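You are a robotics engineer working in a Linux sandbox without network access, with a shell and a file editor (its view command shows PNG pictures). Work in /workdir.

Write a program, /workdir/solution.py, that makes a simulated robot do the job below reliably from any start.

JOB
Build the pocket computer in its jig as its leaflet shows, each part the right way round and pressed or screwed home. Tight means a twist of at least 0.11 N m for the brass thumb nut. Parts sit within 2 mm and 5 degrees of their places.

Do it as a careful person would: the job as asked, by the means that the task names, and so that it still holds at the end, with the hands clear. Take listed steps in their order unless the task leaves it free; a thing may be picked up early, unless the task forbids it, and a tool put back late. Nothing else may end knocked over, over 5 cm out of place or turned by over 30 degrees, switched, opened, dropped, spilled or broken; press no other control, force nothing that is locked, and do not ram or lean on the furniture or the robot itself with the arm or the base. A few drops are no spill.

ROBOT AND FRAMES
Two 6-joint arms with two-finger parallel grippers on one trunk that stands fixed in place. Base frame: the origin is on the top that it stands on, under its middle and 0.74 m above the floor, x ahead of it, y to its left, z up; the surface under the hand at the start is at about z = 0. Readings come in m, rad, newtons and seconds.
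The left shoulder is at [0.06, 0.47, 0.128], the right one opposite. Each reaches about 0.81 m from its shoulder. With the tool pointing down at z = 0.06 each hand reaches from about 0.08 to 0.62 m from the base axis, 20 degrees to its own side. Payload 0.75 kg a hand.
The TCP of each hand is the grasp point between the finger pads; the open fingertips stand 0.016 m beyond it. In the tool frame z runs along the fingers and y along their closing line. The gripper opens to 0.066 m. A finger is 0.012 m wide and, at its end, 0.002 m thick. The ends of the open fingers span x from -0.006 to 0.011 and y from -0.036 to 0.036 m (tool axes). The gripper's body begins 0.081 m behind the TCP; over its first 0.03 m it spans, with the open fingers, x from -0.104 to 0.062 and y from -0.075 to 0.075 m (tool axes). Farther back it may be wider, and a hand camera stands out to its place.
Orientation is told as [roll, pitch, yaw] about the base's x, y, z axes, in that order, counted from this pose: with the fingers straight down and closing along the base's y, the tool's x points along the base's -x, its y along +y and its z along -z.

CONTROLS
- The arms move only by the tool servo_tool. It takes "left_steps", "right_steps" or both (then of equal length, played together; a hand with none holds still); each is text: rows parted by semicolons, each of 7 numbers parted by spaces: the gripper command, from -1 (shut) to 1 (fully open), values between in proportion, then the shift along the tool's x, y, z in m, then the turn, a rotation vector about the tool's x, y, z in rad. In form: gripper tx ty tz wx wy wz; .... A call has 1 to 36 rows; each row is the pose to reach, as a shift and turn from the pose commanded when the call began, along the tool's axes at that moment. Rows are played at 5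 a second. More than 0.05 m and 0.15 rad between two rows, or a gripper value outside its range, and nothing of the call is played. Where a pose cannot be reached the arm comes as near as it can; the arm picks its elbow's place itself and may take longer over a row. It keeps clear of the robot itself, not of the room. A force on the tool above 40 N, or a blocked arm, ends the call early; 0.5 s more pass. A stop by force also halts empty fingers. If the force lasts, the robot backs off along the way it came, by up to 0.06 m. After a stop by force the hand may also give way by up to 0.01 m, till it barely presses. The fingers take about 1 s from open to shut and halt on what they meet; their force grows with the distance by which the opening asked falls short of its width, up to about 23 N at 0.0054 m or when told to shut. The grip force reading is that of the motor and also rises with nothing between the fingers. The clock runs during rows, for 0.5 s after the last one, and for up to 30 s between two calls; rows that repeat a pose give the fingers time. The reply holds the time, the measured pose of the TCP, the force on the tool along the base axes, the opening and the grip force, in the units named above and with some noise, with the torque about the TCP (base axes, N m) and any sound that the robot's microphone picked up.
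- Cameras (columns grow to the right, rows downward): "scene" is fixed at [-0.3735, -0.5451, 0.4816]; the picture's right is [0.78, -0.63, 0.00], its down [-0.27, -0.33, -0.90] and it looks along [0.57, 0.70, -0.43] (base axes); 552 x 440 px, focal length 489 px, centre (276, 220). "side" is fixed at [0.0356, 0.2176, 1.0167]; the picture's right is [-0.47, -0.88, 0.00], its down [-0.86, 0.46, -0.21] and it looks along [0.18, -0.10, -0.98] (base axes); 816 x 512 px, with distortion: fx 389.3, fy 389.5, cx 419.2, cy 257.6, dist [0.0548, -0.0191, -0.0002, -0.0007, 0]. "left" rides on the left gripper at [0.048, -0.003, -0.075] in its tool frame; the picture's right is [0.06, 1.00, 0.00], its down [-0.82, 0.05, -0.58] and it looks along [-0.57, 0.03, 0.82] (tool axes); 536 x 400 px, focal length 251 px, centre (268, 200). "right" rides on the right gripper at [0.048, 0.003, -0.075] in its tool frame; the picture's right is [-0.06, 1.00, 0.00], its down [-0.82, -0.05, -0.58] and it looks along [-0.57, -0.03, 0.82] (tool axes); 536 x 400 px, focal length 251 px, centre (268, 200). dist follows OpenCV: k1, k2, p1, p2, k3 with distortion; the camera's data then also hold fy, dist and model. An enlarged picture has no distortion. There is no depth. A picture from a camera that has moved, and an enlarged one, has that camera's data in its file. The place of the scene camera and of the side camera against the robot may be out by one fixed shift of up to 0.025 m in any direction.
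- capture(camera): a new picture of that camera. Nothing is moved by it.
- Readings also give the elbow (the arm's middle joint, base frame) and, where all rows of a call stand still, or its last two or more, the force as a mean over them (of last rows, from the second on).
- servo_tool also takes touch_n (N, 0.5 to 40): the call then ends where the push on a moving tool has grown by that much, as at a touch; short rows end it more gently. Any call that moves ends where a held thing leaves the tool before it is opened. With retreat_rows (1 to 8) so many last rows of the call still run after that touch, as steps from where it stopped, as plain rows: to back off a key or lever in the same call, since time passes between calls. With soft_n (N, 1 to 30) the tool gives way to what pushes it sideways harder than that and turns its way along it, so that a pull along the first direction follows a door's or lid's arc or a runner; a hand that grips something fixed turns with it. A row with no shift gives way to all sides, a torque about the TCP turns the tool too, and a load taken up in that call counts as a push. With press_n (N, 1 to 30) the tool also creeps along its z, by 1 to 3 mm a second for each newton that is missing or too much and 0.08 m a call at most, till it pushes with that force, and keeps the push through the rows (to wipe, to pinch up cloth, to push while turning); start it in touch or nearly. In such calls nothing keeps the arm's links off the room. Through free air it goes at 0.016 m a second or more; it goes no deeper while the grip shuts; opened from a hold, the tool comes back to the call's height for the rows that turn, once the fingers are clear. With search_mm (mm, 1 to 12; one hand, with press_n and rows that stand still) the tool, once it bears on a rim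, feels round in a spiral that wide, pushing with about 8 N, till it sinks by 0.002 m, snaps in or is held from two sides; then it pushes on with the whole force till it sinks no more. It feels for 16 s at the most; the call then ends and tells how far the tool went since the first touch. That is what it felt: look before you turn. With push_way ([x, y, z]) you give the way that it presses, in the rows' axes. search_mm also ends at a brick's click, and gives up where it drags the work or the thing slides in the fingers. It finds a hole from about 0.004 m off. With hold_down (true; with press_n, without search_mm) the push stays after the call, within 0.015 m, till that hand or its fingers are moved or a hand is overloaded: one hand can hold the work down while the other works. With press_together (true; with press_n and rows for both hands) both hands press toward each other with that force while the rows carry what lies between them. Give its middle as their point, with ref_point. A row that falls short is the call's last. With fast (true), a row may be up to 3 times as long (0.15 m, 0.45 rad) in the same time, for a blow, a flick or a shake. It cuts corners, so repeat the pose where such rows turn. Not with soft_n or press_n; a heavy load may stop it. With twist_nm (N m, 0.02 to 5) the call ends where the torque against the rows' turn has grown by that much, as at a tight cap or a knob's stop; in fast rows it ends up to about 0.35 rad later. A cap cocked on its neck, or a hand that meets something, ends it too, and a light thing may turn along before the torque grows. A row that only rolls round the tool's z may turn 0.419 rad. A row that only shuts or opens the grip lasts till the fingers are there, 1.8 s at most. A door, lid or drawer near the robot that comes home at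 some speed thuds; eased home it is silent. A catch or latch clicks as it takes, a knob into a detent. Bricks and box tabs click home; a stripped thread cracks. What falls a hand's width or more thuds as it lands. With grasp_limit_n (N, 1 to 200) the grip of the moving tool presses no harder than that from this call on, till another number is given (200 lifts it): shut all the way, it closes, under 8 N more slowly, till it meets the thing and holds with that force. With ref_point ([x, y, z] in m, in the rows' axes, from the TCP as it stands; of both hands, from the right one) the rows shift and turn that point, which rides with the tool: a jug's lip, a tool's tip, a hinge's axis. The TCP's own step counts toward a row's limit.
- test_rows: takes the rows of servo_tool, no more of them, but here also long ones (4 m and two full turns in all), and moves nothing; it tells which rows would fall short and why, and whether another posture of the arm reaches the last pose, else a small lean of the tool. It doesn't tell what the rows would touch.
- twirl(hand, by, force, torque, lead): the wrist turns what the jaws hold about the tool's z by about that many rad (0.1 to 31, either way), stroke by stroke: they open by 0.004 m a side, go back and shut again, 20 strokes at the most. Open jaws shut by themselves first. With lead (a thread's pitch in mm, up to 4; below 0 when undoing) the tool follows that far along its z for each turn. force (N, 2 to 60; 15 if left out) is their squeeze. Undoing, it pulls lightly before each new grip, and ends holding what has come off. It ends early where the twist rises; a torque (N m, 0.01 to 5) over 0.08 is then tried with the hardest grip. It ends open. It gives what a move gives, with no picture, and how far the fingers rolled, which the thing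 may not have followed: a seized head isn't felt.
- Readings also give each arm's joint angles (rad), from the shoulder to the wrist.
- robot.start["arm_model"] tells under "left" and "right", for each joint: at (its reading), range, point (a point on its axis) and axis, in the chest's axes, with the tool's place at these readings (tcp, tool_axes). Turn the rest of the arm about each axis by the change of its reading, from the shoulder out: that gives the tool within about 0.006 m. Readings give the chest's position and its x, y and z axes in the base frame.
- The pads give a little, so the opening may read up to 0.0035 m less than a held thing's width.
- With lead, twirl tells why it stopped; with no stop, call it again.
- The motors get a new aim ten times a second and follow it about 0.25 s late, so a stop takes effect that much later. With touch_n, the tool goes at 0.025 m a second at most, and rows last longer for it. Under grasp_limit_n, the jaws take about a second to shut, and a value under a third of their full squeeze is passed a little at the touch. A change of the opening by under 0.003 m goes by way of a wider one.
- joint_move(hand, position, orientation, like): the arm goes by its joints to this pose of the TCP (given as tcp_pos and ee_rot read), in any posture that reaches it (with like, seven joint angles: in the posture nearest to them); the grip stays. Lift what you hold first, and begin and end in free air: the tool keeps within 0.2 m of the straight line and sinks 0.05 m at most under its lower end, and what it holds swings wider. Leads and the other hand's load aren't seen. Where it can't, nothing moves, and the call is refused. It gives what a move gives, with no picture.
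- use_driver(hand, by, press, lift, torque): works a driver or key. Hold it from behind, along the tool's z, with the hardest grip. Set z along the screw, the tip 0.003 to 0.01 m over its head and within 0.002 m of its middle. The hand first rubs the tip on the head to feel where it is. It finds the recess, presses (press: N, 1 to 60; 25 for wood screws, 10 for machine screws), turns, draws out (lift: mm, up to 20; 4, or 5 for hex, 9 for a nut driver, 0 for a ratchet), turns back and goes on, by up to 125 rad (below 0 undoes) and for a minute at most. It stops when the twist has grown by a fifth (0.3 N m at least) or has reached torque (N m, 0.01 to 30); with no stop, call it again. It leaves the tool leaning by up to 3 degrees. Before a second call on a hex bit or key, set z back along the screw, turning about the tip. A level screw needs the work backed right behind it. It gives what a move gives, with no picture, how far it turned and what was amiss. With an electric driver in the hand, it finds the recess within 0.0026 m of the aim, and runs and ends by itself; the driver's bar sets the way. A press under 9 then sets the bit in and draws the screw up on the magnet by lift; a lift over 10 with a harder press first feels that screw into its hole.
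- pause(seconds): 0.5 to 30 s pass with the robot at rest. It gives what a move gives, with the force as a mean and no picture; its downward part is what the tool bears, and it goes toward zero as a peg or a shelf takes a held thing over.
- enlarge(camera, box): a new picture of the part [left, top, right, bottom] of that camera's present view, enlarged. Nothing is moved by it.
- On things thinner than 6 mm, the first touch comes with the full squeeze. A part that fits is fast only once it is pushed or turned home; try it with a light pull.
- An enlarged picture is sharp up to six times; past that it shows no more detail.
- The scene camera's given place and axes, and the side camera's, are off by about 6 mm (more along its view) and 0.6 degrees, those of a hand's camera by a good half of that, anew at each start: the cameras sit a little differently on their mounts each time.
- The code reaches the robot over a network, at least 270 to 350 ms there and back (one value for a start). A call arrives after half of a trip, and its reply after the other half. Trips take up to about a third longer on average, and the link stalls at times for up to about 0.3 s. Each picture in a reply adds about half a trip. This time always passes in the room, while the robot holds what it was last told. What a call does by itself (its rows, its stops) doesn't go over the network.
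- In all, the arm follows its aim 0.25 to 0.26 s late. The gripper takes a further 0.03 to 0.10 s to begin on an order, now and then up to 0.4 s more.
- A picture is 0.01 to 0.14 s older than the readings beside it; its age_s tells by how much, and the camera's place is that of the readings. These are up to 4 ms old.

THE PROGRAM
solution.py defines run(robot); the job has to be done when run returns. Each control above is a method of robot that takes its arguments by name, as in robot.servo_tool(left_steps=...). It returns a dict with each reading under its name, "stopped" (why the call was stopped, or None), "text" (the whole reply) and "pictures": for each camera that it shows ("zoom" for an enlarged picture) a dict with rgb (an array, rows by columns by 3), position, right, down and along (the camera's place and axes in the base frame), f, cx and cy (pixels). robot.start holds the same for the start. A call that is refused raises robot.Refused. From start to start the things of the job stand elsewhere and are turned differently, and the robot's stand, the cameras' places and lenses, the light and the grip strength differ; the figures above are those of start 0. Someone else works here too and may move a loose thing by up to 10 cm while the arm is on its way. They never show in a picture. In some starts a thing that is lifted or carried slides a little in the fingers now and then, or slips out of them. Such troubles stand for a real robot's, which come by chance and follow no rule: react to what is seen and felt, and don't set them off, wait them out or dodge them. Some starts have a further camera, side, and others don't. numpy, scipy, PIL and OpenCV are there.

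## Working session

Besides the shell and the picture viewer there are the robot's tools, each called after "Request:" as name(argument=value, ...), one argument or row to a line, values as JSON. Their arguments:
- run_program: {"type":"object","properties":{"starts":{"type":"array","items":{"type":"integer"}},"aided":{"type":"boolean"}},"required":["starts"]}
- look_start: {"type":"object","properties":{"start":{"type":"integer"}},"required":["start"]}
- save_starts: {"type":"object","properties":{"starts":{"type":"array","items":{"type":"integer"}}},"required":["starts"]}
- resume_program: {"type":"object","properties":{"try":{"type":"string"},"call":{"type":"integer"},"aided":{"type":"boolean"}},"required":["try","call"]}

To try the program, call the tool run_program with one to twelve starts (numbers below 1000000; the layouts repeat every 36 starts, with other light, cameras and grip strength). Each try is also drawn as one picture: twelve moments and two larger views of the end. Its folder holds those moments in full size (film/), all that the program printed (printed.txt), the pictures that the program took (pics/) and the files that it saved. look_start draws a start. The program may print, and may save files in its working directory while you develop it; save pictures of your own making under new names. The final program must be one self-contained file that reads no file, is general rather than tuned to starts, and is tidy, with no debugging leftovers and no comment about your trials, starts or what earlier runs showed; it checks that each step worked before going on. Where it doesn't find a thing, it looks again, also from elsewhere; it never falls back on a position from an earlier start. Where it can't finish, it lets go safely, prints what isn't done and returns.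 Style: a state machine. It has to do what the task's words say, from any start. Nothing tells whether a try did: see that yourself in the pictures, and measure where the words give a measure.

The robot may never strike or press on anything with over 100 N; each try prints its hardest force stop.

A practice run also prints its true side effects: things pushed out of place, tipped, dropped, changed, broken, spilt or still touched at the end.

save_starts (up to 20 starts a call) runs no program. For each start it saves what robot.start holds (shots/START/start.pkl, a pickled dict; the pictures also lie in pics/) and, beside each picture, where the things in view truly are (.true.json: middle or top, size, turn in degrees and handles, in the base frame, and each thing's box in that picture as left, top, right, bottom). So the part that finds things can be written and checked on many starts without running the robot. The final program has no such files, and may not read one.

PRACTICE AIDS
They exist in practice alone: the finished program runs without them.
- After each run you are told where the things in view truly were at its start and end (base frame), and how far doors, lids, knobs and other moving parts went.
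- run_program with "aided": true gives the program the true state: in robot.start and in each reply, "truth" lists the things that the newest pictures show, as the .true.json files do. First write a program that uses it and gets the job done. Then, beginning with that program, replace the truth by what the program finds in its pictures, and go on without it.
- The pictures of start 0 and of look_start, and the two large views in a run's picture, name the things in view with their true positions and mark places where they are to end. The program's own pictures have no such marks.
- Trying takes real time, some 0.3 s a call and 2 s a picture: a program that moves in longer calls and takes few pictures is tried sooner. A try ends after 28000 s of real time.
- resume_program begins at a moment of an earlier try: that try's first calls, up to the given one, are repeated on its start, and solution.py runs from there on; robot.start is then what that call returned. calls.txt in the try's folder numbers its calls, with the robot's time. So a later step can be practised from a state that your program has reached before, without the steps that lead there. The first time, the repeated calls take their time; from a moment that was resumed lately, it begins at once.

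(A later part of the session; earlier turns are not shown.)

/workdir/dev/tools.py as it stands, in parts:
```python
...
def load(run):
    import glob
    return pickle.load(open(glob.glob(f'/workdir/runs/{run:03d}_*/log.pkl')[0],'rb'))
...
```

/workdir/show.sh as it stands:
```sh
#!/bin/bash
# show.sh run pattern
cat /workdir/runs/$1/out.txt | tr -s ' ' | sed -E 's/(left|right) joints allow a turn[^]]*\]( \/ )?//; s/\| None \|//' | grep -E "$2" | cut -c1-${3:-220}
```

```bash
cd /workdir; ./show.sh 029_start3081 '.' 190 | awk '/STATE State.PLAN main/{f=1} /STATE State.PLAN round/{f=0} f' | grep -vE '^#[0-9]+ (jig|base) ' | head -190
```

```text
#52 STATE State.PLAN main board 
#54 plan right 30 11.49 True [ 91.29 -305.1 -1.02] [ 68.79 -266.13 -1.02] 
#54 STATE State.TAKE main board 
#56 follow main board [0.86 s0.89 n335 l0.83 v1.00 f1.0] [ 2.03 -0.76 0.12 0.16 -0.24 -0.04] o012
#58 follow main board [0.84 s0.86 n407 l0.82 v0.88 f1.0] [ 0.5 -0.25 0.25 0.35 -0.13 0.05] o013
#60 push 4 [-1.49 1.02 -1.76 -0.01 -0.86 0.94] F[ 1. -3. 5.] Mz 0.06 w60.1 
#61 push 4 [-1.51 0.94 -1.76 -0.05 -0.73 0.85] F[ 0. -5. 12.] Mz -0.17 w59.7 
#62 push 7 [-1.52 0.93 -1.77 -0.17 -0.72 0.85] F[ 2. -5. 17.] Mz 0.01 w59.7 
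#63 felt 0.76 3.69 
#64 follow main board [0.82 s0.88 n433 l0.77 v0.74 f1.0] [-0.1 0.11 -0.57 0.26 0.34 -0.05] o014
#64 take miss [-0.82 -0.33 -1.72 0.11 -0.95 1.03] 
#66 push 4 [-2.5 0.46 -3.06 -0.51 -0.87 0.16] F[ 2. -6. 0.] Mz -0.03 w60.1 
#67 push 4 [-3.25 -0.07 -2.93 -0.32 -0.9 0.5 ] F[-4. 1. 15.] Mz 0.13 w59.4 
#68 push 7 [-3.5 0.15 -2.94 -0.22 -0.82 1. ] F[-2. -0. 23.] Mz 0.01 w60.1 
#69 felt 0.75 3.72 
#70 follow main board [0.82 s0.89 n422 l0.75 v0.71 f1.0] [ 0.03 -0. -0.55 0.15 0.24 -0. ] o015
#70 take miss [-2.79 -1.72 -3.03 -0.04 -0.95 1.13] 
#72 push 4 [-0.86 0.78 -2.09 -0.85 -0.25 0.04] F[ 2. -3. 6.] Mz 0.16 w60.1 
#73 push 4 [-1.13 0.52 -2.02 -0.83 -0.28 0.48] F[-2. 0. 16.] Mz -0.03 w59.7 
#74 push 7 [-1.07 0.7 -2. -0.76 -0.4 0.52] F[-1. 2. 22.] Mz -0.11 w59.7 
#75 felt 1.23 4.30 
#76 follow main board [0.65 s0.56 n441 l0.75 v0.75 f1.0] [-0.33 -0.2 -0.24 0.12 0.46 0. ] o016
#76 take miss [-0.91 -0.47 -1.4 -0.71 -0.68 0.56] 
#78 push 4 [-1.3 1.32 -1.77 -0.96 -0.58 0.11] F[ 1. -3. 6.] Mz -0.02 w60.1 
#79 push 4 [-1.27 0.96 -1.64 -0.91 -0.59 0.21] F[-4. 1. 17.] Mz -0.01 w59.4 
#80 push 7 [-1.37 1.08 -1.59 -0.83 -0.72 0.25] F[-3. 0. 22.] Mz -0.03 w59.4 
#81 felt 0.76 4.62 
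#82 follow main board [0.63 s0.53 n444 l0.74 v0.74 f1.0] [-0.02 -0.2 -0.21 0. 0.3 -0.04] o017
#82 take miss [-0.98 -0.09 -1.27 -0.79 -0.89 0.18] 
#83 closed 48.80 
#84 gripped main board [0.83 s0.89 n427 l0.78 v0.76 f1.0] [-0.23 0.33 -2. 0.07 -0.84 -0.5 ] o018
#84 STATE State.RELAY main board 
#85 SETBACK stopped in row 7 (right hand): the held thing left the tool; the commanded pose is now the measured one 
#85 STATE State.RECOVER main board 
#85 truth [('in board', [0.07, -0.268, 0.005], [0.0, 0.009], 158.0, 0)] 
#91 STATE State.FIND main board 
#93 discover main board [0.85 s0.85 n258 l0.84 v1.00 f1.0] [ 77.78 -264.17 0.33] o019
#93 STATE State.PLAN main board 
#93 plan right 0 0.00 False [ 77.78 -264.17 0.33] [281.95 1.49 12.9 ] 
#95 STATE State.TAKE main board 
#98 follow main board [0.89 s0.93 n341 l0.85 v0.96 f1.0] [ 0.01 -0.79 0.09 0.09 -0.07 0.08] o022
#100 follow main board [0.86 s0.93 n506 l0.79 v0.89 f1.0] [ 0.2 -0.42 -0.4 0.25 -0.04 0.05] o023
#102 push 4 [ 0.83 0.15 -1.01 -0.19 0.48 0.28] F[ 0. -1. 4.] Mz 0.05 w60.1 
#103 push 4 [ 0.8 0.04 -0.91 -0.19 0.42 0.34] F[-1. -3. 9.] Mz -0.14 w59.7 
#104 push 7 [ 1. -0.07 -0.93 -0.25 0.32 0.17] F[-1. -8. 17.] Mz -0.22 w59.4 
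#105 felt 1.05 0.65 
#106 follow main board [0.88 s0.95 n592 l0.81 v0.86 f1.0] [ 0.02 -0.01 -0.93 0.09 0.08 0.01] o024
#106 take miss [ 1.77 -1.09 -0.82 -0.16 0.27 0.21] 
#107 closed 49.20 
#108 gripped main board [0.87 s0.95 n593 l0.79 v0.87 f1.0] [ 0.17 -1.04 -0.15 -0.09 -0.15 -0.33] o025
#108 STATE State.INSERT main board 
#110 held main board [0.88 s0.96 n572 l0.80 v0.87 f1.0] [0.88 s0.96 n572 l0.81 v0.87 f1.0] [ 0.02 -0. -0.07 0.03 -0.08 -0.01] o026
#113 held main board [0.86 s0.93 n590 l0.78 v0.87 f1.0] [0.86 s0.93 n591 l0.78 v0.87 f1.0] [ 0.02 0. 0.02 -0.13 0.04 -0.01] o027
#113 misfit [-0.18 0.42 50.01 -0.09 0.34 -0.05] 
#113 truth [('in board', [0.275, 0.0, 0.068], [0.063, 0.073], -90.0, 0)] 
#115 held main board [0.86 s0.96 n578 l0.78 v0.87 f1.0] [0.86 s0.96 n579 l0.78 v0.87 f1.0] [ 0.01 0.01 0.06 -0.11 0.01 -0.02] o029
#115 misfit [ 0.18 1.44 12.93 0.24 0.09 -0.1 ] 
#115 truth [('in board', [0.276, 0.0, 0.031], [0.026, 0.035], -90.0, 0)] 
#117 held main board [0.86 s0.96 n579 l0.77 v0.87 f1.0] [0.86 s0.97 n578 l0.77 v0.87 f1.0] [ 0.02 -0.01 0.03 -0.17 -0.01 -0.04] o031
#117 misfit [-0.34 0.2 10.89 -0.32 -0.09 -0.1 ] 
#117 truth [('in board', [0.275, 0.0, 0.029], [0.024, 0.033], -90.0, 0)] 
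#118 push 4 [-1.46 -0.09 -6.85 0.68 -0.74 0.12] F[-3. -5. 1.] Mz -0.03 w49.2 
#119 push 4 [-1.32 0.05 -2.89 0.48 -1.01 -0.1 ] F[-4. -7. 1.] Mz 0.09 w49.2 
#120 push 4 [-0.75 0.19 0.25 0.34 -0.43 -0.05] F[2. 7. 8.] Mz -0.09 w49.2 
#121 push 4 [-0.65 0.19 0.25 0.34 -0.43 -0.06] F[-3. -4. 6.] Mz -0.04 w49.2 
#122 push 7 [-0.55 0.21 0.24 0.35 -0.32 -0.05] F[-1. -1. 9.] Mz -0.09 w49.2 
#123 held main board [0.86 s0.96 n590 l0.76 v0.87 f1.0] [0.86 s0.97 n591 l0.76 v0.87 f1.0] [ 0.03 0.01 0.11 0.02 0.02 -0.02] o033
#123 misfit [-0.34 0.17 -0.06 -0.09 -0.27 0.05] 
#123 truth [('in board', [0.275, 0.0, 0.018], [0.013, 0.022], -90.0, 0)] 
#127 STATE State.PRESS main board 
#127 STATE State.INSPECT main board 
#128 INSPECT main board [0.87 s0.98 n372 l0.78 v0.92 f1.0] [-0.32 0.11 -0.19 -0.07 -0.28 0.01] 0 o036
#128 truth [('in board', [0.275, 0.0, 0.018], [0.013, 0.022], -90.0, 0)] 
#128 STATE State.NEXT_PART main board 
#128 STATE State.PLAN processor module 
#130 plan right 10 4.01 True [ 542.8 -225.77 -0.91] [132. -64. 0.] 
#130 STATE State.TAKE processor module 
#132 follow processor module [0.89 s0.84 n138 l0.95 v1.00 f1.0] [ 1.93 0.56 -0.33 0.06 -0.1 -0.34] o037
#134 follow processor module [0.90 s0.89 n194 l0.92 v1.00 f1.0] [ 0.37 -0.08 -0.68 -0.43 -0.63 -0.05] o038
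#136 follow processor module [0.90 s0.90 n221 l0.90 v1.00 f1.0] [ 0.04 0.01 -0.96 -0.4 0.42 0.15] o039
#136 take miss [ 1.54 1.4 -1.13 0.03 0.69 0.24] 
#137 closed 28.70 
#138 gripped processor module [0.92 s0.93 n200 l0.90 v0.99 f1.0] [ 0.56 -1.75 -0.21 0.24 0.56 -0.75] o040
#138 STATE State.RELAY processor module 
#140 held processor module [0.94 s0.98 n199 l0.91 v0.99 f1.0] [0.94 s0.98 n201 l0.91 v0.99 f1.0] [-0.08 0.16 -0.41 0.4 0.45 0.03] o041
#143 held processor module [0.93 s0.92 n200 l0.94 v0.99 f1.0] [0.93 s0.92 n200 l0.94 v0.99 f1.0] [-0.13 0.17 -0.48 0.33 0.65 0.05] o042
#145 push 4 [-0.8 0.97 -2.85 -0.32 -0.86 -0.58] F[-0. -1. 2.] Mz 0.01 w28.7 
#146 push 4 [-1.64 0.29 -0.07 -0.01 -1.08 -0.29] F[-0. -1. 4.] Mz 0.12 w28.7 
#147 push 4 [-0.51 0.36 0.35 -0.05 -0.8 -0.22] F[-0. -3. 8.] Mz 0.1 w28.7 
#148 push 7 [-0.27 0.48 0.65 0.02 -0.29 -0.12] F[ 0. 3. 14.] Mz -0.02 w28.7 
#152 STATE State.PLAN processor module 
#152 plan left 0 0.00 False [132.47 -63.78 -0.52] [279.08 29.79 14.9 ] 
#155 STATE State.TAKE processor module 
#157 follow processor module [0.93 s0.92 n100 l0.94 v1.00 f1.0] [-2.45 -0.27 -0.18 -0.08 -0.09 0.03] o045
#159 follow processor module [0.95 s1.00 n131 l0.90 v1.00 f1.0] [-0.32 0.57 -0.2 -0.21 -0.04 -0.16] o046
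#161 follow processor module [0.89 s0.88 n146 l0.91 v1.00 f1.0] [-0.13 0.47 -0.12 -0.16 -0.03 0.05] o047
#161 take miss [-0.26 -0.53 0.86 -0.06 0.09 0.18] 
#162 closed 42.90 
#163 gripped processor module [0.80 s0.89 n124 l0.89 v0.99 f0.0] [ 0.53 0.06 -0.12 0.04 -0.11 -0.05] o048
#163 STATE State.INSERT processor module 
#165 held processor module [0.82 s0.93 n124 l0.89 v0.99 f0.0] [0.82 s0.93 n124 l0.89 v0.99 f0.0] [-0.03 0.08 -0.17 0.03 0.02 0.03] o049
#168 held processor module [0.77 s0.84 n128 l0.88 v1.00 f0.0] [0.76 s0.81 n125 l0.88 v0.99 f0.0] [-0.01 -0.04 0.03 -0.24 0.08 0.07] o050
#168 misfit [ 1.95 -1.73 45.66 -0.14 -0.14 0.02] 
#168 truth [('r module', [0.271, 0.026, 0.065], [0.06, 0.069], -90.0, 0)] 
#170 held processor module [0.77 s0.84 n122 l0.88 v0.99 f0.0] [0.77 s0.84 n122 l0.88 v0.99 f0.0] [ 0.01 -0.01 0.02 0.18 0.16 -0.02] o052
#170 misfit [ 0.39 -0.08 8.79 0.75 -0.05 -0.37] 
#170 truth [('r module', [0.272, 0.028, 0.028], [0.023, 0.032], -90.0, 1)] 
#172 held processor module [0.75 s0.79 n123 l0.87 v0.99 f0.0] [0.75 s0.79 n120 l0.88 v0.99 f0.0] [ 0.01 0.04 0.04 0.74 0.03 -0.05] o054
#172 misfit [ 1.58 -0.39 6.6 0.96 -0.48 -0.11] 
#172 truth [('r module', [0.272, 0.027, 0.025], [0.021, 0.03], -90.0, 1)] 
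#174 held processor module [0.75 s0.80 n121 l0.87 v1.00 f0.0] [0.75 s0.79 n122 l0.88 v0.99 f0.0] [-0. 0.09 0.03 1.15 0.22 -0.08] o056
#174 misfit [ 1.94 -0.99 6.74 0.86 -0.58 -0.29] 
#174 truth [('r module', [0.271, 0.026, 0.026], [0.021, 0.03], -90.0, 1)] 
#176 held processor module [0.77 s0.84 n123 l0.87 v0.99 f0.0] [0.77 s0.83 n109 l0.88 v0.99 f0.0] [ 0.01 0.02 0.02 0.57 0.31 -0.01] o058
#176 misfit [ 0.86 0.55 6.88 -0.1 -0.56 -0.01] 
#176 truth [('r module', [0.273, 0.028, 0.026], [0.021, 0.03], -90.0, 1)] 
#178 held processor module [0.76 s0.82 n123 l0.87 v0.99 f0.0] [0.76 s0.82 n123 l0.88 v0.99 f0.0] [ 0.02 0.06 0.08 0.96 0.07 -0.06] o060
#178 misfit [ 1.03 0.68 7.12 0.31 -0.81 -0.05] 
#178 truth [('r module', [0.273, 0.027, 0.026], [0.021, 0.031], -90.0, 1)] 
#180 held processor module [0.76 s0.83 n121 l0.87 v0.99 f0.0] [0.77 s0.83 n121 l0.88 v0.99 f0.0] [ 0.01 0.04 0.03 0.78 0.24 -0.06] o062
#180 misfit [ 1.12 0.74 7.2 0.12 -0.65 -0.08] 
#180 truth [('r module', [0.273, 0.027, 0.026], [0.021, 0.031], -90.0, 1)] 
#182 held processor module [0.77 s0.83 n119 l0.87 v0.99 f0.0] [0.76 s0.82 n121 l0.87 v0.99 f0.0] [ 0.01 0.04 0. 0.67 0.2 -0.04] o064
#182 misfit [ 1.09 0.71 7.31 0.04 -0.68 -0.05] 
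#182 truth [('r module', [0.273, 0.027, 0.026], [0.022, 0.031], -90.0, 1)] 
#184 held processor module [0.77 s0.82 n120 l0.88 v0.99 f0.0] [0.76 s0.81 n118 l0.88 v0.99 f0.0] [ 0.01 -0.01 0.02 0.3 0.22 0. ] o066
#184 misfit [ 1.21 0.73 7.46 -0.34 -0.7 -0.01] 
#184 truth [('r module', [0.273, 0.027, 0.026], [0.022, 0.031], -90.0, 1)] 
#185 push 4 [-1.39 2.34 -2.9 -0.65 0.06 -0.33] F[-1. 3. 3.] Mz -0.04 w42.9 
#186 HEARD snap 
#186 push 4 [-0.63 0.19 -0.24 -0.14 0.71 0.07] F[-3. 4. 6.] Mz 0.01 w42.9 
#190 STATE State.PRESS processor module 
#190 STATE State.INSPECT processor module 
#191 INSPECT processor module [0.93 s0.95 n92 l0.92 v1.00 f1.0] [-0.06 0.07 -0.17 0.25 -0.45 0. ] 0 o069
#191 truth [('r module', [0.273, 0.028, 0.019], [0.015, 0.023], -90.0, 0)] 
#191 STATE State.NEXT_PART processor module 
#191 STATE State.PLAN copper heat sink 
#191 plan left 0 0.00 False [288.66 130.06 0.09] [278.98 29.76 21. ] 
#193 STATE State.TAKE copper heat sink 
#195 follow copper heat sink [0.83 s0.74 n152 l0.92 v1.00 f1.0] [-3.03 2.79 -0.03 -0.04 0.01 0.43] o072
#197 follow copper heat sink [0.69 s0.58 n240 l0.83 v1.00 f1.0] [ 0.26 0.48 -0.32 -0.06 0.43 0.07] o073
#199 follow copper heat sink [0.69 s0.60 n268 l0.78 v1.00 f1.0] [-0. 0.01 -0.41 0.03 0.03 0.03] o074
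#199 take miss [ 1.27 -0.33 -0.17 0.3 0.13 0.22] 
#200 closed 27.40 
#202 gripped copper heat sink [0.73 s0.68 n1357 l0.78 v1.00 f1.0] [ 0.06 -0.32 0.09 0.09 -0.2 -0.01] o075
#202 STATE State.INSERT copper heat sink 
#205 held copper heat sink [0.73 s0.67 n1353 l0.79 v1.00 f1.0] [0.73 s0.67 n1361 l0.79 v1.00 f1.0] [-0.01 -0. -0.05 -0.1 0.18 -0.03] o076
#208 held copper heat sink [0.74 s0.69 n1372 l0.80 v1.00 f1.0] [0.73 s0.68 n1372 l0.80 v1.00 f1.0] [-0.09 -0.02 0.09 -0.39 -0.18 -0.05] o077
#208 misfit [ 1.42 -0.54 38.43 -0.39 -0.23 -0.2 ] 
#208 truth [('eat sink', [0.272, 0.027, 0.064], [0.059, 0.07], 180.0, 1)] 
#211 held copper heat sink [0.75 s0.73 n1377 l0.78 v1.00 f1.0] [0.75 s0.73 n1361 l0.78 v1.00 f1.0] [-0.1 -0.01 0.08 -0.27 -0.2 -0.05] o079
#211 misfit [ 1.14 1.4 6.65 0.03 0.15 -0.05] 
#211 truth [('eat sink', [0.274, 0.027, 0.033], [0.027, 0.038], 180.0, 0)] 
#214 held copper heat sink [0.73 s0.71 n1323 l0.75 v1.00 f1.0] [0.73 s0.72 n1321 l0.75 v1.00 f1.0] [-0.13 -0.02 0.11 -0.29 0.05 -0.04] o081
#214 misfit [-0. -0.08 9.34 -0.33 0.94 0.05] 
#214 truth [('eat sink', [0.273, 0.028, 0.035], [0.03, 0.041], 180.0, 1)] 
#215 push 4 [ 2.99 0.57 -4.31 0.16 0.78 -0.15] F[ 2. -3. 2.] Mz -0.07 w27.4 
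#216 push 4 [ 0.46 -0.82 -2.12 0.53 0.26 0.14] F[-0. 1. 2.] Mz 0.07 w27.4 
#217 push 4 [-0.15 0.08 -1.67 0.3 0.09 -0.01] F[ 0. -0. 6.] Mz -0.08 w27.4 
#218 push 7 [ 0.25 0.48 -1.37 0.25 0.2 -0.13] F[-0. 2. 8.] Mz 0.04 w27.4 
#220 held copper heat sink [0.74 s0.73 n1346 l0.76 v1.00 f1.0] [0.74 s0.72 n1349 l0.76 v1.00 f1.0] [-0.19 -0.02 0.19 -0.34 0.04 -0.08] o083
#220 misfit [ 1.3 -0.45 1.66 -0.36 0.26 0.01] 
#220 truth [('eat sink', [0.272, 0.027, 0.026], [0.021, 0.031], 180.0, 1)] 
#221 push 7 [ 0.78 0.41 0.07 0.38 0.34 -0.07] F[ 2. -4. 11.] Mz -0.01 w27.4 
#222 push 7 [ 0.78 0.41 0.06 0.37 0.22 -0.06] F[-2. 6. 9.] Mz 0.02 w27.4 
#223 push 10 [ 0.78 0.41 0.15 0.31 0.06 -0.05] F[ 1. -2. 15.] Mz 0.01 w27.4 
#225 held copper heat sink [0.75 s0.71 n1371 l0.78 v1.00 f1.0] [0.75 s0.72 n1372 l0.78 v1.00 f1.0] [-0.16 -0.02 0.16 -0.28 0.1 -0.04] o085
#225 misfit [ 0.93 -0.12 0.08 -0.36 0.21 0.07] 
#225 truth [('eat sink', [0.272, 0.027, 0.026], [0.021, 0.031], 180.0, 1)] 
#229 STATE State.PRESS copper heat sink 
#231 hover miss [ -1.42 0.72 -37.49 -0.07 -0.49 -0.23] 
#233 hover miss [-1.3 -0.41 -1.21 -0.11 -0.06 0.1 ] 
#235 hover miss [ 0.15 0.38 1.4 -0.02 0.85 0.06] 
#236 push 4 [ 1.98 -0.19 -2.88 0.08 0.45 -0.09] F[ 1. -1. 3.] Mz -0.03 w11.2 
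#237 push 4 [ 0.25 -0.11 -0.61 0.12 0.05 -0.07] F[-0. 0. 2.] Mz -0.04 w11.2 
#238 push 4 [-0.16 -0.02 -0.23 0.01 -0.01 -0.07] F[ 0. -1. 6.] Mz 0.02 w11.2 
#239 push 7 [-0.16 0.08 -0.23 0.01 -0.01 -0.07] F[-1. 2. 8.] Mz -0.03 w11.2 
#240 push 7 [-0.16 0.08 -0.23 0.01 -0.01 -0.07] F[-1. 2. 9.] Mz 0.0 w11.2 
#241 push 10 [-0.16 0.08 -0.23 0.01 -0.01 -0.07] F[-2. 4. 11.] Mz 0.01 w11.2 
#242 push 14 [-0.16 0.08 -0.13 0.01 -0.01 -0.07] F[ 2. -3. 17.] Mz 0.0 w11.2 
#245 SETBACK the catch of the copper heat sink does not shut 
#245 STATE State.RECOVER copper heat sink 
#245 truth [('eat sink', [0.272, 0.027, 0.026], [0.021, 0.031], 180.0, 0)] 
#249 STATE State.FIND copper heat sink 
#251 discover copper heat sink [0.87 s0.84 n57 l0.89 v1.00 f1.0] [278.69 28.87 23.08] o090
#251 STATE State.PLAN copper heat sink 
#251 plan left 0 0.09 False [278.69 28.87 23.08] [279.12 29.78 21. ] 
#253 STATE State.TAKE copper heat sink 
#255 follow copper heat sink [0.82 s0.77 n150 l0.87 v1.00 f1.0] [ 0.61 -0.27 -0.12 -0.12 0.03 -0.14] o093
#257 follow copper heat sink [0.76 s0.73 n233 l0.79 v1.00 f1.0] [-0.18 -0.3 -0.43 -0.94 0.34 -0.15] o094
```

```bash
cd /workdir; ./show.sh 029_start3081 '.' 170 | awk '/^#257 /{f=1} /STATE State.PLAN round/{f=0} f' | grep -vE '^#[0-9]+ (jig|base|held|follow|hover) ' | head -190
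```

```text
#259 take miss [ 0.76 -1.47 -0.99 0.12 0.07 0.04] 
#260 HEARD pop 
#260 closed 27.10 
#262 gripped copper heat sink [0.81 s0.83 n1333 l0.79 v1.00 f1.0] [ 0.43 -1.44 -0.77 0.12 -0.06 0.12] o096
#262 STATE State.INSERT copper heat sink 
#263 HEARD snap, pop 
#263 SETBACK stopped in row 12 (left hand): the force on the tool passed its limit at 40 N (the readings are from after the stop); the commanded pose is now the measured 
#263 STATE State.RECOVER copper heat sink 
#263 truth [('eat sink', [0.273, 0.027, 0.026], [0.02, 0.031], 173.0, 1)] 
#266 HEARD pop 
#269 STATE State.FIND copper heat sink 
#271 discover copper heat sink [0.87 s0.86 n109 l0.87 v0.99 f1.0] [280.93 27.92 19.36] o097
#271 STATE State.PLAN copper heat sink 
#271 plan left 0 4.92 False [280.93 27.92 19.36] [279.06 28.96 21. ] 
#273 STATE State.TAKE copper heat sink 
#280 take miss [-1.26 -0.56 0.11 -0.27 0.01 -0.2 ] 
#281 HEARD snap 
#281 closed 27.10 
#283 gripped copper heat sink [0.70 s0.67 n1342 l0.74 v1.00 f1.0] [-0.75 0.53 -1.02 0.79 0.1 -0.15] o103
#283 STATE State.INSERT copper heat sink 
#284 HEARD pop 
#284 SETBACK the left arm fell short of a pose 
#284 STATE State.RECOVER copper heat sink 
#284 truth [('eat sink', [0.266, 0.034, 0.032], [0.02, 0.043], 174.0, 22)] 
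#290 STATE State.FIND copper heat sink 
#293 discover copper heat sink [0.94 s0.91 n55 l0.96 v1.00 f1.0] [254.26 39.72 22. ] o104
#293 STATE State.PLAN copper heat sink 
#293 plan left 10 0.86 False [254.26 39.72 22. ] [279.27 28.93 21. ] 
#295 STATE State.TAKE copper heat sink 
#301 take miss [-0.99 0.58 -2.15 0.86 1.12 0.04] 
#303 take miss [-0.4 -1.13 -0.84 0.42 0.56 0.05] 
#304 HEARD snap 
#304 closed 27.10 
#306 gripped copper heat sink [0.79 s0.75 n1266 l0.84 v1.00 f1.0] [ 0.71 -1.21 -0.02 0.24 -0.29 0.48] o111
#306 STATE State.INSERT copper heat sink 
#312 misfit [ 1.84 -0.69 38.29 -0.37 0.34 0.07] 
#312 truth [('eat sink', [0.271, 0.027, 0.064], [0.059, 0.069], 90.0, 0)] 
#315 misfit [ 0.78 -1.07 6.73 -0.37 0.35 0.23] 
#315 truth [('eat sink', [0.271, 0.028, 0.033], [0.028, 0.038], 90.0, 0)] 
#318 misfit [-0.71 -1.15 5.81 -0.64 1.1 -0. ] 
#318 truth [('eat sink', [0.27, 0.03, 0.032], [0.027, 0.037], 90.0, 1)] 
#321 misfit [ 1.68 -0.17 4.41 0.22 -0.24 0.08] 
#321 truth [('eat sink', [0.272, 0.027, 0.03], [0.025, 0.036], 90.0, 1)] 
#324 misfit [0.64 0.43 7.51 0.33 0.32 0.21] 
#324 truth [('eat sink', [0.272, 0.028, 0.033], [0.028, 0.039], 90.0, 1)] 
#325 push 4 [ 2.16 -0.57 -3.87 0.34 0.92 -0.26] F[-5. 11. 2.] Mz -0.04 w27.1 
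#329 STATE State.PRESS copper heat sink 
#336 push 4 [ 0.62 1.16 -4.25 -0.73 0.01 -0.08] F[ 1. -2. 3.] Mz 0.01 w35.0 
#337 push 4 [ 0.87 2.02 1.02 -1.24 0.26 -0.07] F[-3. 5. 2.] Mz -0.04 w35.0 
#338 push 4 [ 0.76 1.14 0.93 -1.01 0.36 0.04] F[-3. 5. 9.] Mz 0.06 w35.3 
#339 push 7 [ 0.68 1.02 0.88 -0.67 0.12 0.05] F[ 2. -3. 15.] Mz 0.01 w35.6 
#340 push 7 [ 0.68 0.92 0.88 -0.67 0.12 0.05] F[-2. 4. 13.] Mz 0.02 w35.3 
#341 push 10 [ 0.58 0.92 0.88 -0.67 0.12 0.04] F[-4. 6. 13.] Mz 0.03 w35.3 
#342 push 14 [ 0.58 0.92 0.98 -0.73 0.13 0.05] F[-4. 6. 17.] Mz 0.0 w35.0 
#350 push 4 [ 3.74 -0.18 -4.18 0.43 0.37 -0.2 ] F[-4. 9. 1.] Mz 0.07 w11.6 
#351 push 4 [ 1.89 0.27 -3.66 -0.04 0.1 0.1 ] F[-2. 6. 7.] Mz -0.05 w11.2 
#352 push 7 [ 1.5 0.27 -3.55 0.08 0.1 0.1 ] F[-3. 8. 11.] Mz 0.01 w11.6 
#353 push 7 [ 1.4 0.17 -3.55 0.08 0.1 0.04] F[-4. 10. 11.] Mz -0.01 w11.2 
#354 push 10 [ 1.32 -0.02 -3.63 0.25 0.09 0.04] F[-3. 7. 14.] Mz 0.02 w11.6 
#355 push 14 [ 1.32 0.08 -3.53 0.25 0.09 0.04] F[-1. 4. 18.] Mz -0.02 w11.2 
#365 push 4 [-0.01 0.91 -4.14 -0.42 0.46 -0.03] F[-3. 5. 1.] Mz 0.12 w35.0 
#366 push 4 [ 0.99 0.89 1.44 -0.74 0.82 -0.12] F[-3. 6. 1.] Mz 0.05 w35.0 
#367 push 4 [ 0.69 0.08 1.7 -0.34 0.75 -0.12] F[ 1. -2. 11.] Mz 0.04 w34.3 
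#368 push 7 [ 0.6 0.06 1.67 -0.41 0.52 -0.01] F[-2. 2. 12.] Mz -0.08 w34.3 
#369 push 7 [ 0.6 0.06 1.57 -0.42 0.46 0.11] F[-1. 3. 12.] Mz -0.05 w34.3 
#370 push 10 [ 0.52 -0.07 1.65 -0.54 0.24 0.17] F[-1. 2. 15.] Mz -0.05 w34.3 
#371 push 14 [ 0.52 0.03 1.65 -0.53 0.25 -0.01] F[-4. 8. 17.] Mz -0.11 w34.3 
#374 STATE State.INSPECT copper heat sink 
#375 INSPECT copper heat sink [0.70 s0.54 n166 l0.91 v1.00 f1.0] [ 0.23 -0.14 0.74 0.09 -0. -0.45] 2 o132
#375 truth [('eat sink', [0.272, 0.027, 0.029], [0.023, 0.035], 88.0, 3)] 
#375 STATE State.NEXT_PART copper heat sink 
```

```bash
cd /workdir; ./show.sh 029_start3027 '.' 170 | awk '/STATE State.PLAN screen/{f=1} f' | grep -vE '^#[0-9]+ (jig|base|held|follow|hover) ' | head -130; ./show.sh 029_start3027 'HEARD|SETBACK|STATE State.NEXT' 140
```

```text
#783 STATE State.PLAN screen unit 
#783 plan left 0 0.09 False [407.14 382.26 1.14] [280.68 99.27 27.9 ] 
#785 STATE State.TAKE screen unit 
#791 take miss [-0.34 -0.98 1.86 0.2 0.04 -0.02] 
#793 take miss [ 0.11 -1.23 -1.06 0.4 0.48 0.28] 
#794 closed 54.60 
#795 gripped screen unit [0.93 s0.96 n358 l0.90 v0.66 f1.0] [-0.35 -1.16 0.28 0.01 0.13 0. ] o289
#795 STATE State.INSERT screen unit 
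#800 misfit [ 1. 1.98 32.93 0.44 0.09 -0.24] 
#800 truth [('een unit', [0.282, 0.1, 0.067], [0.061, 0.072], -90.0, 0)] 
#802 misfit [-1.92 1.83 8.87 0.04 0.15 -0.03] 
#802 truth [('een unit', [0.282, 0.103, 0.043], [0.037, 0.049], -90.0, 0)] 
#804 misfit [-0.13 -0.19 8.99 -0.47 -0.29 0.28] 
#804 truth [('een unit', [0.28, 0.102, 0.043], [0.036, 0.049], -90.0, 1)] 
#805 push 4 [ 0.86 1.12 -6.76 0.63 -0.12 -0.13] F[-0. 1. 1.] Mz 0.01 w54.6 
#806 push 4 [ 1.74 1.08 -3.89 0.21 0.67 -0.3 ] F[1. 2. 1.] Mz -0.15 w54.6 
#807 push 4 [-0.07 1.34 -2.95 0.34 0.05 -0.08] F[-0. 1. 2.] Mz 0.16 w54.6 
#808 push 4 [-0.07 1.22 -2.64 0.11 0.15 -0.25] F[ 2. -1. 2.] Mz -0.08 w54.6 
#809 push 7 [-0.29 1.34 -1.85 0.39 0.16 -0.19] F[-1. 2. 5.] Mz 0.23 w54.6 
#810 push 4 [-0.29 1.34 -1.85 0.39 0.16 -0.19] F[-1. 3. 1.] Mz -0.1 w54.6 
#811 push 7 [-0.49 1.54 -1.55 0.34 0.16 -0.31] F[ 2. -0. 6.] Mz -0.09 w54.6 
#812 misfit [ 0.45 -0.41 0.73 -0.21 0.92 0.11] 
#812 truth [('een unit', [0.28, 0.101, 0.035], [0.028, 0.041], -90.0, 1)] 
#813 push 7 [-0.84 1.35 -0.02 -0.21 0.28 -0.22] F[ 4. -5. 10.] Mz -0.04 w54.6 
#814 push 10 [-0.84 1.35 -0.02 -0.21 0.28 -0.22] F[ 1. -0. 9.] Mz 0.18 w54.6 
#815 push 14 [-0.85 1.46 0.07 -0.1 0.23 -0.17] F[ 2. -2. 12.] Mz 0.22 w54.6 
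#816 misfit [ 0.62 0.11 -0.3 0.19 0.06 0.17] 
#816 truth [('een unit', [0.28, 0.101, 0.034], [0.028, 0.04], -90.0, 0)] 
#820 STATE State.PRESS screen unit 
#827 push 4 [-0.59 1.04 -6.11 0.25 0.57 -0.34] F[-0. 1. 2.] Mz 0.1 w49.6 
#828 push 4 [ 0.79 0.12 -1.31 0.24 0.46 -0.25] F[ 1. -1. 3.] Mz 0.05 w49.6 
#829 push 4 [ 0.99 0.11 -0.61 0.24 0.52 -0.25] F[-3. 6. 7.] Mz 0.03 w49.6 
#830 push 4 [ 0.89 0.21 -0.61 0.24 0.51 -0.19] F[-3. 6. 8.] Mz -0.01 w49.8 
#831 push 7 [ 0.78 0.23 -0.53 0.46 0.35 0.15] F[-1. 3. 10.] Mz 0.02 w49.6 
#832 push 7 [ 0.68 0.24 -0.53 0.52 0.24 0.03] F[-1. 2. 11.] Mz -0.08 w49.6 
#833 push 10 [ 0.68 0.24 -0.54 0.47 0.18 0.03] F[-0. 2. 14.] Mz -0.01 w49.6 
#834 push 14 [ 0.68 0.24 -0.54 0.47 0.06 0.03] F[-0. 2. 16.] Mz 0.04 w49.6 
#835 push 18 [ 0.78 0.36 -0.46 0.42 -0.17 0.02] F[-0. 1. 21.] Mz 0.06 w49.6 
#838 SETBACK the catch of the screen unit does not shut 
#838 STATE State.RECOVER screen unit 
#838 truth [('een unit', [0.28, 0.101, 0.034], [0.028, 0.04], -90.0, 0)] 
#842 STATE State.FIND screen unit 
#844 discover screen unit [0.97 s1.00 n275 l0.95 v1.00 f1.0] [280.75 98.98 28.25] o304
#844 STATE State.PLAN screen unit 
#844 plan left 0 0.36 False [280.75 98.98 28.25] [280.66 99.3 27.9 ] 
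#846 STATE State.TAKE screen unit 
#852 take miss [-3.63 -0.79 0.53 0.2 0.05 -0.12] 
#854 take miss [-2.68 0.54 0.19 -0.23 0.22 0.16] 
#855 closed 54.60 
#856 gripped screen unit [0.97 s0.96 n361 l0.98 v0.61 f1.0] [ 0.03 -0.77 -0.12 -0.07 0.04 0.04] o311
#856 STATE State.INSERT screen unit 
#857 push 4 [ 1.22 -0.33 0.43 -0.1 -0.09 -0.19] F[ 2. -2. 8.] Mz 0.12 w54.6 
#858 push 7 [ 1.22 -0.34 0.43 -0.1 -0.04 -0.19] F[-0. 1. 8.] Mz 0.15 w54.6 
#859 misfit [-0.16 0.1 -0.33 -0.1 0.04 0.12] 
#859 truth [('een unit', [0.28, 0.101, 0.034], [0.028, 0.04], -90.0, 0)] 
#860 push 7 [ 1.33 -0.06 0.67 -0.03 0.17 -0.11] F[ 3. -5. 10.] Mz 0.16 w54.6 
#861 push 10 [ 1.33 -0.03 0.79 0.09 -0.11 -0.16] F[-0. 1. 11.] Mz -0.07 w54.6 
#862 push 14 [ 1.23 -0.03 0.79 0.09 -0.11 -0.05] F[ 0. -1. 15.] Mz 0.17 w54.6 
#863 misfit [-0.15 0.08 -0.37 -0.1 0.04 0.11] 
#863 truth [('een unit', [0.28, 0.101, 0.034], [0.028, 0.04], -90.0, 0)] 
#867 STATE State.PRESS screen unit 
#872 push 4 [ 0.85 1.22 -4.2 -0.06 0.62 -0.19] F[ 1. -0. 2.] Mz -0.12 w49.6 
#873 push 4 [ 0.14 1.35 -1.21 -0.06 0.39 -0.21] F[ 1. -0. 4.] Mz 0.11 w49.6 
#874 push 4 [ 0.14 1.35 -1.11 0.05 0.4 -0.09] F[ 1. -1. 7.] Mz 0.12 w49.6 
#875 push 7 [ 0.13 1.35 -1.11 0.17 0.4 -0.09] F[ 0. 1. 10.] Mz 0.06 w49.8 
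#876 push 7 [ 0.23 1.25 -1.11 0.17 0.4 -0.09] F[-1. 3. 7.] Mz 0.04 w50.0 
#877 push 10 [ 0.23 1.25 -1.11 0.17 0.4 -0.09] F[-0. 3. 10.] Mz -0.06 w50.0 
#878 push 14 [ 0.23 1.35 -1.11 0.16 0.52 -0.09] F[-1. 4. 15.] Mz 0.01 w49.8 
#879 push 18 [ 0.44 1.38 -1.04 -0.16 -0.13 -0.1 ] F[ 3. -3. 22.] Mz -0.11 w49.6 
#882 SETBACK the catch of the screen unit does not shut 
#882 STATE State.RECOVER screen unit 
#882 truth [('een unit', [0.28, 0.101, 0.034], [0.028, 0.04], -90.0, 0)] 
#886 STATE State.FIND screen unit 
#888 discover screen unit [0.98 s1.00 n276 l0.96 v1.00 f1.0] [280.45 99.22 28.37] o318
#888 STATE State.PLAN screen unit 
#888 plan left 0 0.32 False [280.45 99.22 28.37] [280.66 99.3 27.9 ] 
#890 STATE State.TAKE screen unit 
#896 take miss [ 0.1 -0.36 0.81 -0. 0.23 0.02] 
#897 closed 54.60 
#898 gripped screen unit [0.96 s0.96 n312 l0.96 v0.66 f1.0] [ 0.11 -0.22 0.02 -0.07 0.11 0.06] o324
#898 STATE State.INSERT screen unit 
#899 push 4 [-0.21 0.94 0.26 -0.35 -0.13 -0.1 ] F[-1. -1. 4.] Mz 0.16 w54.6 
#900 push 7 [-0.21 0.94 0.25 -0.35 -0.25 -0.1 ] F[-1. 1. 7.] Mz 0.03 w54.6 
#901 misfit [ 0.6 -0.16 -0.02 0.57 -0.04 0.17] 
#901 truth [('een unit', [0.28, 0.101, 0.034], [0.028, 0.04], -90.0, 0)] 
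#902 push 7 [-0.61 1.3 -0.01 -0.3 -0.33 -0.11] F[ 1. -3. 10.] Mz 0.08 w54.6 
#903 push 10 [-0.61 1.3 0.08 -0.24 -0.33 -0.23] F[ 0. -0. 12.] Mz 0.02 w54.6 
#904 push 14 [-0.51 1.41 0.18 -0.18 -0.44 -0.23] F[ 2. -2. 16.] Mz 0.03 w54.6 
#905 misfit [ 0.53 -0.22 -0.1 0.53 -0.02 0.17] 
#905 truth [('een unit', [0.28, 0.101, 0.034], [0.028, 0.04], -90.0, 0)] 
#909 STATE State.PRESS screen unit 
#914 push 4 [ 1.37 1.28 -4.33 0.51 0.87 -0.22] F[-1. 4. 1.] Mz -0.06 w49.6 
#915 push 4 [ 0.36 0.83 -0.87 0.4 0.24 0.11] F[ 1. -2. 4.] Mz 0.05 w49.6 
#916 push 4 [ 0.37 0.81 -0.75 0.23 0.46 -0. ] F[-3. 7. 5.] Mz -0.06 w49.5 
#917 push 7 [ 0.27 0.81 -0.75 0.23 0.46 -0. ] F[-2. 4. 8.] Mz 0.08 w49.6 
#918 push 7 [ 0.26 0.81 -0.75 0.34 0.47 -0. ] F[-2. 4. 8.] Mz 0.04 w49.5 
#919 push 10 [ 0.26 0.81 -0.75 0.34 0.47 -0.12] F[-2. 5. 11.] Mz -0.06 w49.6 
#920 push 14 [ 0.27 0.9 -0.64 0.22 0.63 0.11] F[-1. 4. 15.] Mz 0.07 w49.5 
#921 push 18 [ 0.27 0.91 -0.55 0. 0.34 0.11] F[ 2. -1. 22.] Mz 0.01 w49.5 
#924 SETBACK the catch of the screen unit does not shut 
#924 STATE State.RECOVER screen unit 
#924 truth [('een unit', [0.28, 0.1, 0.034], [0.028, 0.04], -90.0, 0)] 
#928 STATE State.FIND screen unit 
#930 discover screen unit [0.98 s1.00 n276 l0.95 v1.00 f1.0] [280.52 98.67 28.28] o331
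#930 STATE State.PLAN screen unit 
#930 plan left 0 0.35 False [280.52 98.67 28.28] [280.66 99.3 27.9 ] 
#932 STATE State.TAKE screen unit 
#938 take miss [ 0.41 -3.4 -0.46 0.06 0.42 0.14] 
#940 take miss [-1.38 -1.53 -0.39 -0.32 -0.16 0.22] 
#941 closed 54.60 
#942 gripped screen unit [0.97 s0.97 n304 l0.97 v0.63 f1.0] [-0.08 -1.31 0.14 -0.17 0.2 0.11] o338
#942 STATE State.INSERT screen unit 
#943 push 4 [-0.52 1.31 0.4 -0.4 -0.03 -0.2 ] F[ 1. -2. 8.] Mz 0.1 w54.6 
#944 push 7 [-0.43 1.42 0.38 -0.23 -0.14 -0.21] F[-0. 1. 10.] Mz 0.16 w54.6 
#945 misfit [ 0.63 0.21 0.2 0.5 -0.01 0.13] 
#945 truth [('een unit', [0.28, 0.101, 0.034], [0.028, 0.04], -90.0, 0)] 
#946 push 7 [-0.78 1.64 -0.17 -0.45 -0.13 -0.19] F[ 2. -2. 10.] Mz 0.14 w54.6 
#947 push 10 [-0.68 1.64 -0.17 -0.45 -0.13 -0.19] F[ 0. 1. 10.] Mz -0.03 w54.6 
#948 push 14 [-0.69 1.76 -0.08 -0.22 -0.23 -0.2 ] F[ 2. -2. 16.] Mz 0.07 w54.6 
#949 misfit [0.6 0.27 0.22 0.48 0.03 0.16] 
#949 truth [('een unit', [0.28, 0.101, 0.034], [0.028, 0.04], -90.0, 0)] 
#953 STATE State.PRESS screen unit 
#958 push 4 [ 2.83 0.1 -4.41 0.21 0.79 0.03] F[0. 1. 2.] Mz -0.03 w49.6 
#959 push 4 [ 0.53 0.04 -2.36 0.24 0.05 -0.22] F[ 0. -1. 3.] Mz 0.01 w49.6 
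#960 push 4 [ 0.32 -0.07 -0.45 0.24 0.16 -0.22] F[-0. 1. 4.] Mz 0.02 w49.6 
#961 push 4 [ 0.32 -0.07 -0.45 0.24 0.16 -0.22] F[-0. 1. 7.] Mz 0.0 w49.6 
#962 push 7 [ 0.32 -0.07 -0.45 0.24 0.16 -0.22] F[-1. 2. 8.] Mz 0.12 w49.6 
#963 push 7 [ 0.32 -0.07 -0.45 0.24 0.16 -0.22] F[-1. 2. 9.] Mz 0.1 w49.6 
#964 push 10 [ 0.32 0.04 -0.46 0.24 0.05 -0.22] F[ 0. 0. 12.] Mz 0.15 w49.6 
#965 push 14 [ 0.32 0.04 -0.46 0.3 0.05 -0.22] F[-1. -0. 16.] Mz 0.28 w49.6 
#52 STATE State.NEXT_PART None 
#88 STATE State.NEXT_PART main board 
#149 HEARD snap 
#154 STATE State.NEXT_PART processor module 
#188 HEARD snap 
#193 STATE State.NEXT_PART copper heat sink 
#270 STATE State.NEXT_PART round speaker 
#319 HEARD snap 
#324 STATE State.NEXT_PART lithium cell 
#359 HEARD snap 
#364 STATE State.NEXT_PART lithium cell 
#403 STATE State.NEXT_PART middle frame 
#593 STATE State.NEXT_PART brass thumb nut 
#783 STATE State.NEXT_PART brass thumb nut 
#838 SETBACK the catch of the screen unit does not shut 
#882 SETBACK the catch of the screen unit does not shut 
#924 SETBACK the catch of the screen unit does not shut 
#969 SETBACK the catch of the screen unit does not shut 
#1011 SETBACK the catch of the screen unit does not shut 
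#1056 SETBACK the catch of the screen unit does not shut 
#1100 SETBACK the catch of the screen unit does not shut 
#1144 SETBACK the catch of the screen unit does not shut 
#1188 SETBACK the catch of the screen unit does not shut 
#1236 SETBACK the catch of the screen unit does not shut 
```

```bash
cd /workdir; cat dev/base.py; python - <<'E'
import pickle,numpy as np
for run,rng in (('029_start3081',list(range(184,188))+list(range(214,231))+[260,263]),('029_start3027',range(805,821))):
    L=pickle.load(open(f'/workdir/runs/{run}/log.pkl','rb'))
    for i in rng:
        c=L[i]; r=c[2]
        ex=' / '.join(l for l in r.get('text','').split('\n') if l and not l.startswith(('left_','right_','chest')))
        print(run[-4:],i,c[0],r.get('heard'),'|',ex[:230])
E
```

```text
import numpy as np, cv2, time, pickle
from scipy.spatial.transform import Rotation as Rot
R0=np.diag([-1.,1,-1])
def Rof(e): return Rot.from_euler('xyz',e).as_matrix()@R0
def eof(R): return Rot.from_matrix(R@R0).as_euler('xyz')
def T_(R,p):
    T=np.eye(4);T[:3,:3]=R;T[:3,3]=p;return T
def rv(w): return Rot.from_rotvec(w).as_matrix()
def lg(R): return Rot.from_matrix(R).as_rotvec()
inv=np.linalg.inv
class Log:
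    """wraps robot; logs every call (pictures without pixels; they lie in pics/NNN_cam.png)"""
    def __init__(s,robot):
        s.robot=robot; s.log=[('start',{},robot.start)]; s.start=robot.start; s.Refused=robot.Refused; s.tag=None
    def __getattr__(s,n):
        def f(**k):
            try: r=getattr(s.robot,n)(**k)
            except s.Refused as e:
                s.log.append((n,dict(k,tag=s.tag),dict(refused=str(e)))); raise
            c=dict(r); c['pictures']={a:{x:y for x,y in p.items() if x!='rgb'} for a,p in (r.get('pictures') or {}).items()}
            s.log.append((n,dict(k,tag=s.tag),c)); return r
        return f
    def save(s): pickle.dump(s.log,open('log.pkl','wb'))
3081 184 capture None | taken
3081 185 servo_tool None | time_s: 381.4 / left joints allow a turn about the tool's z of: [4.189, -1.92]
3081 186 servo_tool snap | time_s: 382.9 / left joints allow a turn about the tool's z of: [4.189, -1.92] / heard: snap
3081 187 servo_tool None | time_s: 384.3 / left joints allow a turn about the tool's z of: [4.189, -1.92]
3081 214 enlarge None | 4.82 times; it has an f, cx and cy of its own
3081 215 servo_tool None | time_s: 435.7 / left joints allow a turn about the tool's z of: [2.618, -3.491]
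3081 216 servo_tool None | time_s: 437.1 / left joints allow a turn about the tool's z of: [2.618, -3.491]
3081 217 servo_tool None | time_s: 438.6 / left joints allow a turn about the tool's z of: [2.618, -3.491]
3081 218 servo_tool None | time_s: 440.1 / left joints allow a turn about the tool's z of: [2.618, -3.491]
3081 219 capture None | taken
3081 220 enlarge None | 4.82 times; it has an f, cx and cy of its own
3081 221 servo_tool None | time_s: 443.9 / left joints allow a turn about the tool's z of: [2.618, -3.491]
3081 222 servo_tool None | time_s: 445.4 / left joints allow a turn about the tool's z of: [2.618, -3.491]
3081 223 servo_tool None | time_s: 446.8 / left joints allow a turn about the tool's z of: [2.618, -3.491]
3081 224 capture None | taken
3081 225 enlarge None | 4.82 times; it has an f, cx and cy of its own
3081 226 servo_tool None | time_s: 450.7 / left joints allow a turn about the tool's z of: [2.618, -3.491]
3081 227 servo_tool None | time_s: 452.2 / left joints allow a turn about the tool's z of: [2.618, -3.491]
3081 228 servo_tool None | time_s: 453.9 / left joints allow a turn about the tool's z of: [2.618, -3.491]
3081 229 servo_tool None | time_s: 455.7 / left joints allow a turn about the tool's z of: [2.618, -3.491]
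3081 230 servo_tool None | time_s: 457.4 / left joints allow a turn about the tool's z of: [2.618, -3.491]
3081 260 servo_tool pop | time_s: 507.9 / left joints allow a turn about the tool's z of: [4.189, -1.92] / heard: pop
3081 263 servo_tool snap, pop | time_s: 512.6 / left joints allow a turn about the tool's z of: [2.793, -3.316] / heard: snap, pop / stops so far: 1, the hardest at 40 N / stopped in row 12 (left hand): the force on the tool passed its limit at 40 N (the reading
3027 805 servo_tool None | time_s: 1398.2 / left joints allow a turn about the tool's z of: [2.443, -3.665]
3027 806 servo_tool None | time_s: 1399.6 / left joints allow a turn about the tool's z of: [2.443, -3.491]
3027 807 servo_tool None | time_s: 1401.0 / left joints allow a turn about the tool's z of: [2.443, -3.491]
3027 808 servo_tool None | time_s: 1402.5 / left joints allow a turn about the tool's z of: [2.443, -3.491]
3027 809 servo_tool None | time_s: 1403.9 / left joints allow a turn about the tool's z of: [2.443, -3.491]
3027 810 servo_tool None | time_s: 1405.4 / left joints allow a turn about the tool's z of: [2.443, -3.491]
3027 811 servo_tool None | time_s: 1406.8 / left joints allow a turn about the tool's z of: [2.443, -3.491]
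3027 812 capture None | taken
3027 813 servo_tool None | time_s: 1409.1 / left joints allow a turn about the tool's z of: [2.443, -3.491]
3027 814 servo_tool None | time_s: 1410.6 / left joints allow a turn about the tool's z of: [2.443, -3.491]
3027 815 servo_tool None | time_s: 1412.0 / left joints allow a turn about the tool's z of: [2.443, -3.491]
3027 816 capture None | taken
3027 817 servo_tool None | time_s: 1414.4 / left joints allow a turn about the tool's z of: [2.443, -3.491]
3027 818 servo_tool None | time_s: 1415.8 / left joints allow a turn about the tool's z of: [2.443, -3.491]
3027 819 servo_tool None | time_s: 1417.5 / left joints allow a turn about the tool's z of: [2.443, -3.491]
3027 820 servo_tool None | time_s: 1419.1 / left joints allow a turn about the tool's z of: [2.443, -3.491]
```

```bash
cd /workdir; python - <<'E'
import glob,re,collections,pickle,numpy as np
np.set_printoptions(precision=2,suppress=True,linewidth=200)
D=collections.defaultdict(list)
for f in sorted(glob.glob('/workdir/runs/02[4-9]_*/out.txt')):
    if '029_start3081' in f: continue
    for l in open(f):
        m=re.match(r'#\d+ INSPECT (.*?) \[([\d.]+) .*?\] \[(.*?)\]',l)
        if m: D[m.group(1)].append([float(m.group(2))]+[float(x) for x in m.group(3).split()])
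for k,v in D.items():
    v=np.array(v); print(k,len(v),'score min/5%',v[:,0].min(),np.percentile(v[:,0],5).round(2),'xy max',np.hypot(v[:,1],v[:,2]).max().round(2),'z',v[:,3].min(),v[:,3].max(),'rot max',abs(v[:,4:]).max(0), 'rot95',np.percentile(np.linalg.norm(v[:,4:],axis=1),95).round(2))
n=collections.Counter()
for f in sorted(glob.glob('/workdir/runs/02[5-9]_*/log.pkl')):
    for c in pickle.load(open(f,'rb'))[1:]:
        if c[2].get('heard'): n[c[0],str(c[2]['heard'])]+=1
print(n)
E
grep -h "SETBACK" runs/02[4-9]_*/out.txt | sed -E 's/^#[0-9]+ //; s/row [0-9]+/row N/' | cut -c1-110 | sort | uniq -c | sort -rn; ls -d runs/02[4-9]_*/out.txt | wc -l
```

```text
main board 40 score min/5% 0.8 0.82 xy max 0.67 z -0.56 0.39 rot max [0.5  0.48 0.33] rot95 0.57
processor module 40 score min/5% 0.85 0.87 xy max 0.84 z -0.88 0.21 rot max [1.53 1.65 1.12] rot95 1.68
copper heat sink 40 score min/5% 0.63 0.68 xy max 1.07 z -0.51 0.29 rot max [0.13 0.2  0.73] rot95 0.58
round speaker 40 score min/5% 0.88 0.88 xy max 0.96 z -0.17 0.56 rot max [0.09 0.05 0.  ] rot95 0.09
lithium cell 80 score min/5% 0.84 0.89 xy max 0.76 z -0.03 1.21 rot max [0.01 1.49 0.87] rot95 1.09
middle frame 40 score min/5% 0.79 0.83 xy max 1.48 z -0.98 0.62 rot max [0.61 0.37 0.22] rot95 0.54
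brass thumb nut 79 score min/5% 0.73 0.81 xy max 1.03 z -0.05 0.53 rot max [0.07 0.07 0.  ] rot95 0.07
screen unit 38 score min/5% 0.94 0.96 xy max 1.05 z -1.15 0.59 rot max [0.71 0.29 0.33] rot95 0.52
keyboard unit 38 score min/5% 0.9 0.91 xy max 1.19 z -0.48 0.57 rot max [0.74 0.25 0.18] rot95 0.56
Counter({('servo_tool', 'snap'): 123, ('servo_tool', 'pop'): 3, ('servo_tool', 'snap, pop'): 1})
     15 SETBACK stopped in row N (right hand): the held thing left the tool; the commanded pose is now the measured on
     14 SETBACK the catch of the screen unit does not shut  
     13 SETBACK stopped in row N (left hand): the held thing left the tool; the commanded pose is now the measured one
      8 SETBACK the work does not look as it should 
      8 SETBACK no hand can take the main board  
      6 SETBACK the screen unit has tipped in the fingers  
      6 SETBACK the right arm fell short of a pose 
      2 SETBACK the screen unit is not where it was  
      2 SETBACK the main board is not where it was  
      2 SETBACK the copper heat sink is not where it was  
      2 SETBACK the copper heat sink is not where it was 
      2 SETBACK the brass thumb nut is not where it was  
      2 SETBACK a move of the right arm was refused: it found no way there; nothing moved 
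      1 SETBACK the screen unit does not go into its seat  
      1 SETBACK the processor module is not where it was 
      1 SETBACK the processor module has tipped in the fingers 
      1 SETBACK the main board is not where it was 
      1 SETBACK the lithium cell is not where it was  
      1 SETBACK the lithium cell is not where it was 
      1 SETBACK the lithium cell has tipped in the fingers 
      1 SETBACK the lithium cell does not go into its seat 
      1 SETBACK the left arm fell short of a pose  
      1 SETBACK the fingers did not close on the processor module  
      1 SETBACK the fingers did not close on the lithium cell 
      1 SETBACK the copper heat sink has tipped in the fingers 
      1 SETBACK the catch of the keyboard unit does not shut 
      1 SETBACK the catch of the copper heat sink does not shut  
      1 SETBACK the brass thumb nut is not where it was 
      1 SETBACK stopped in row N (left hand): the force on the tool passed its limit at 40 N (the readings are from af
43
```

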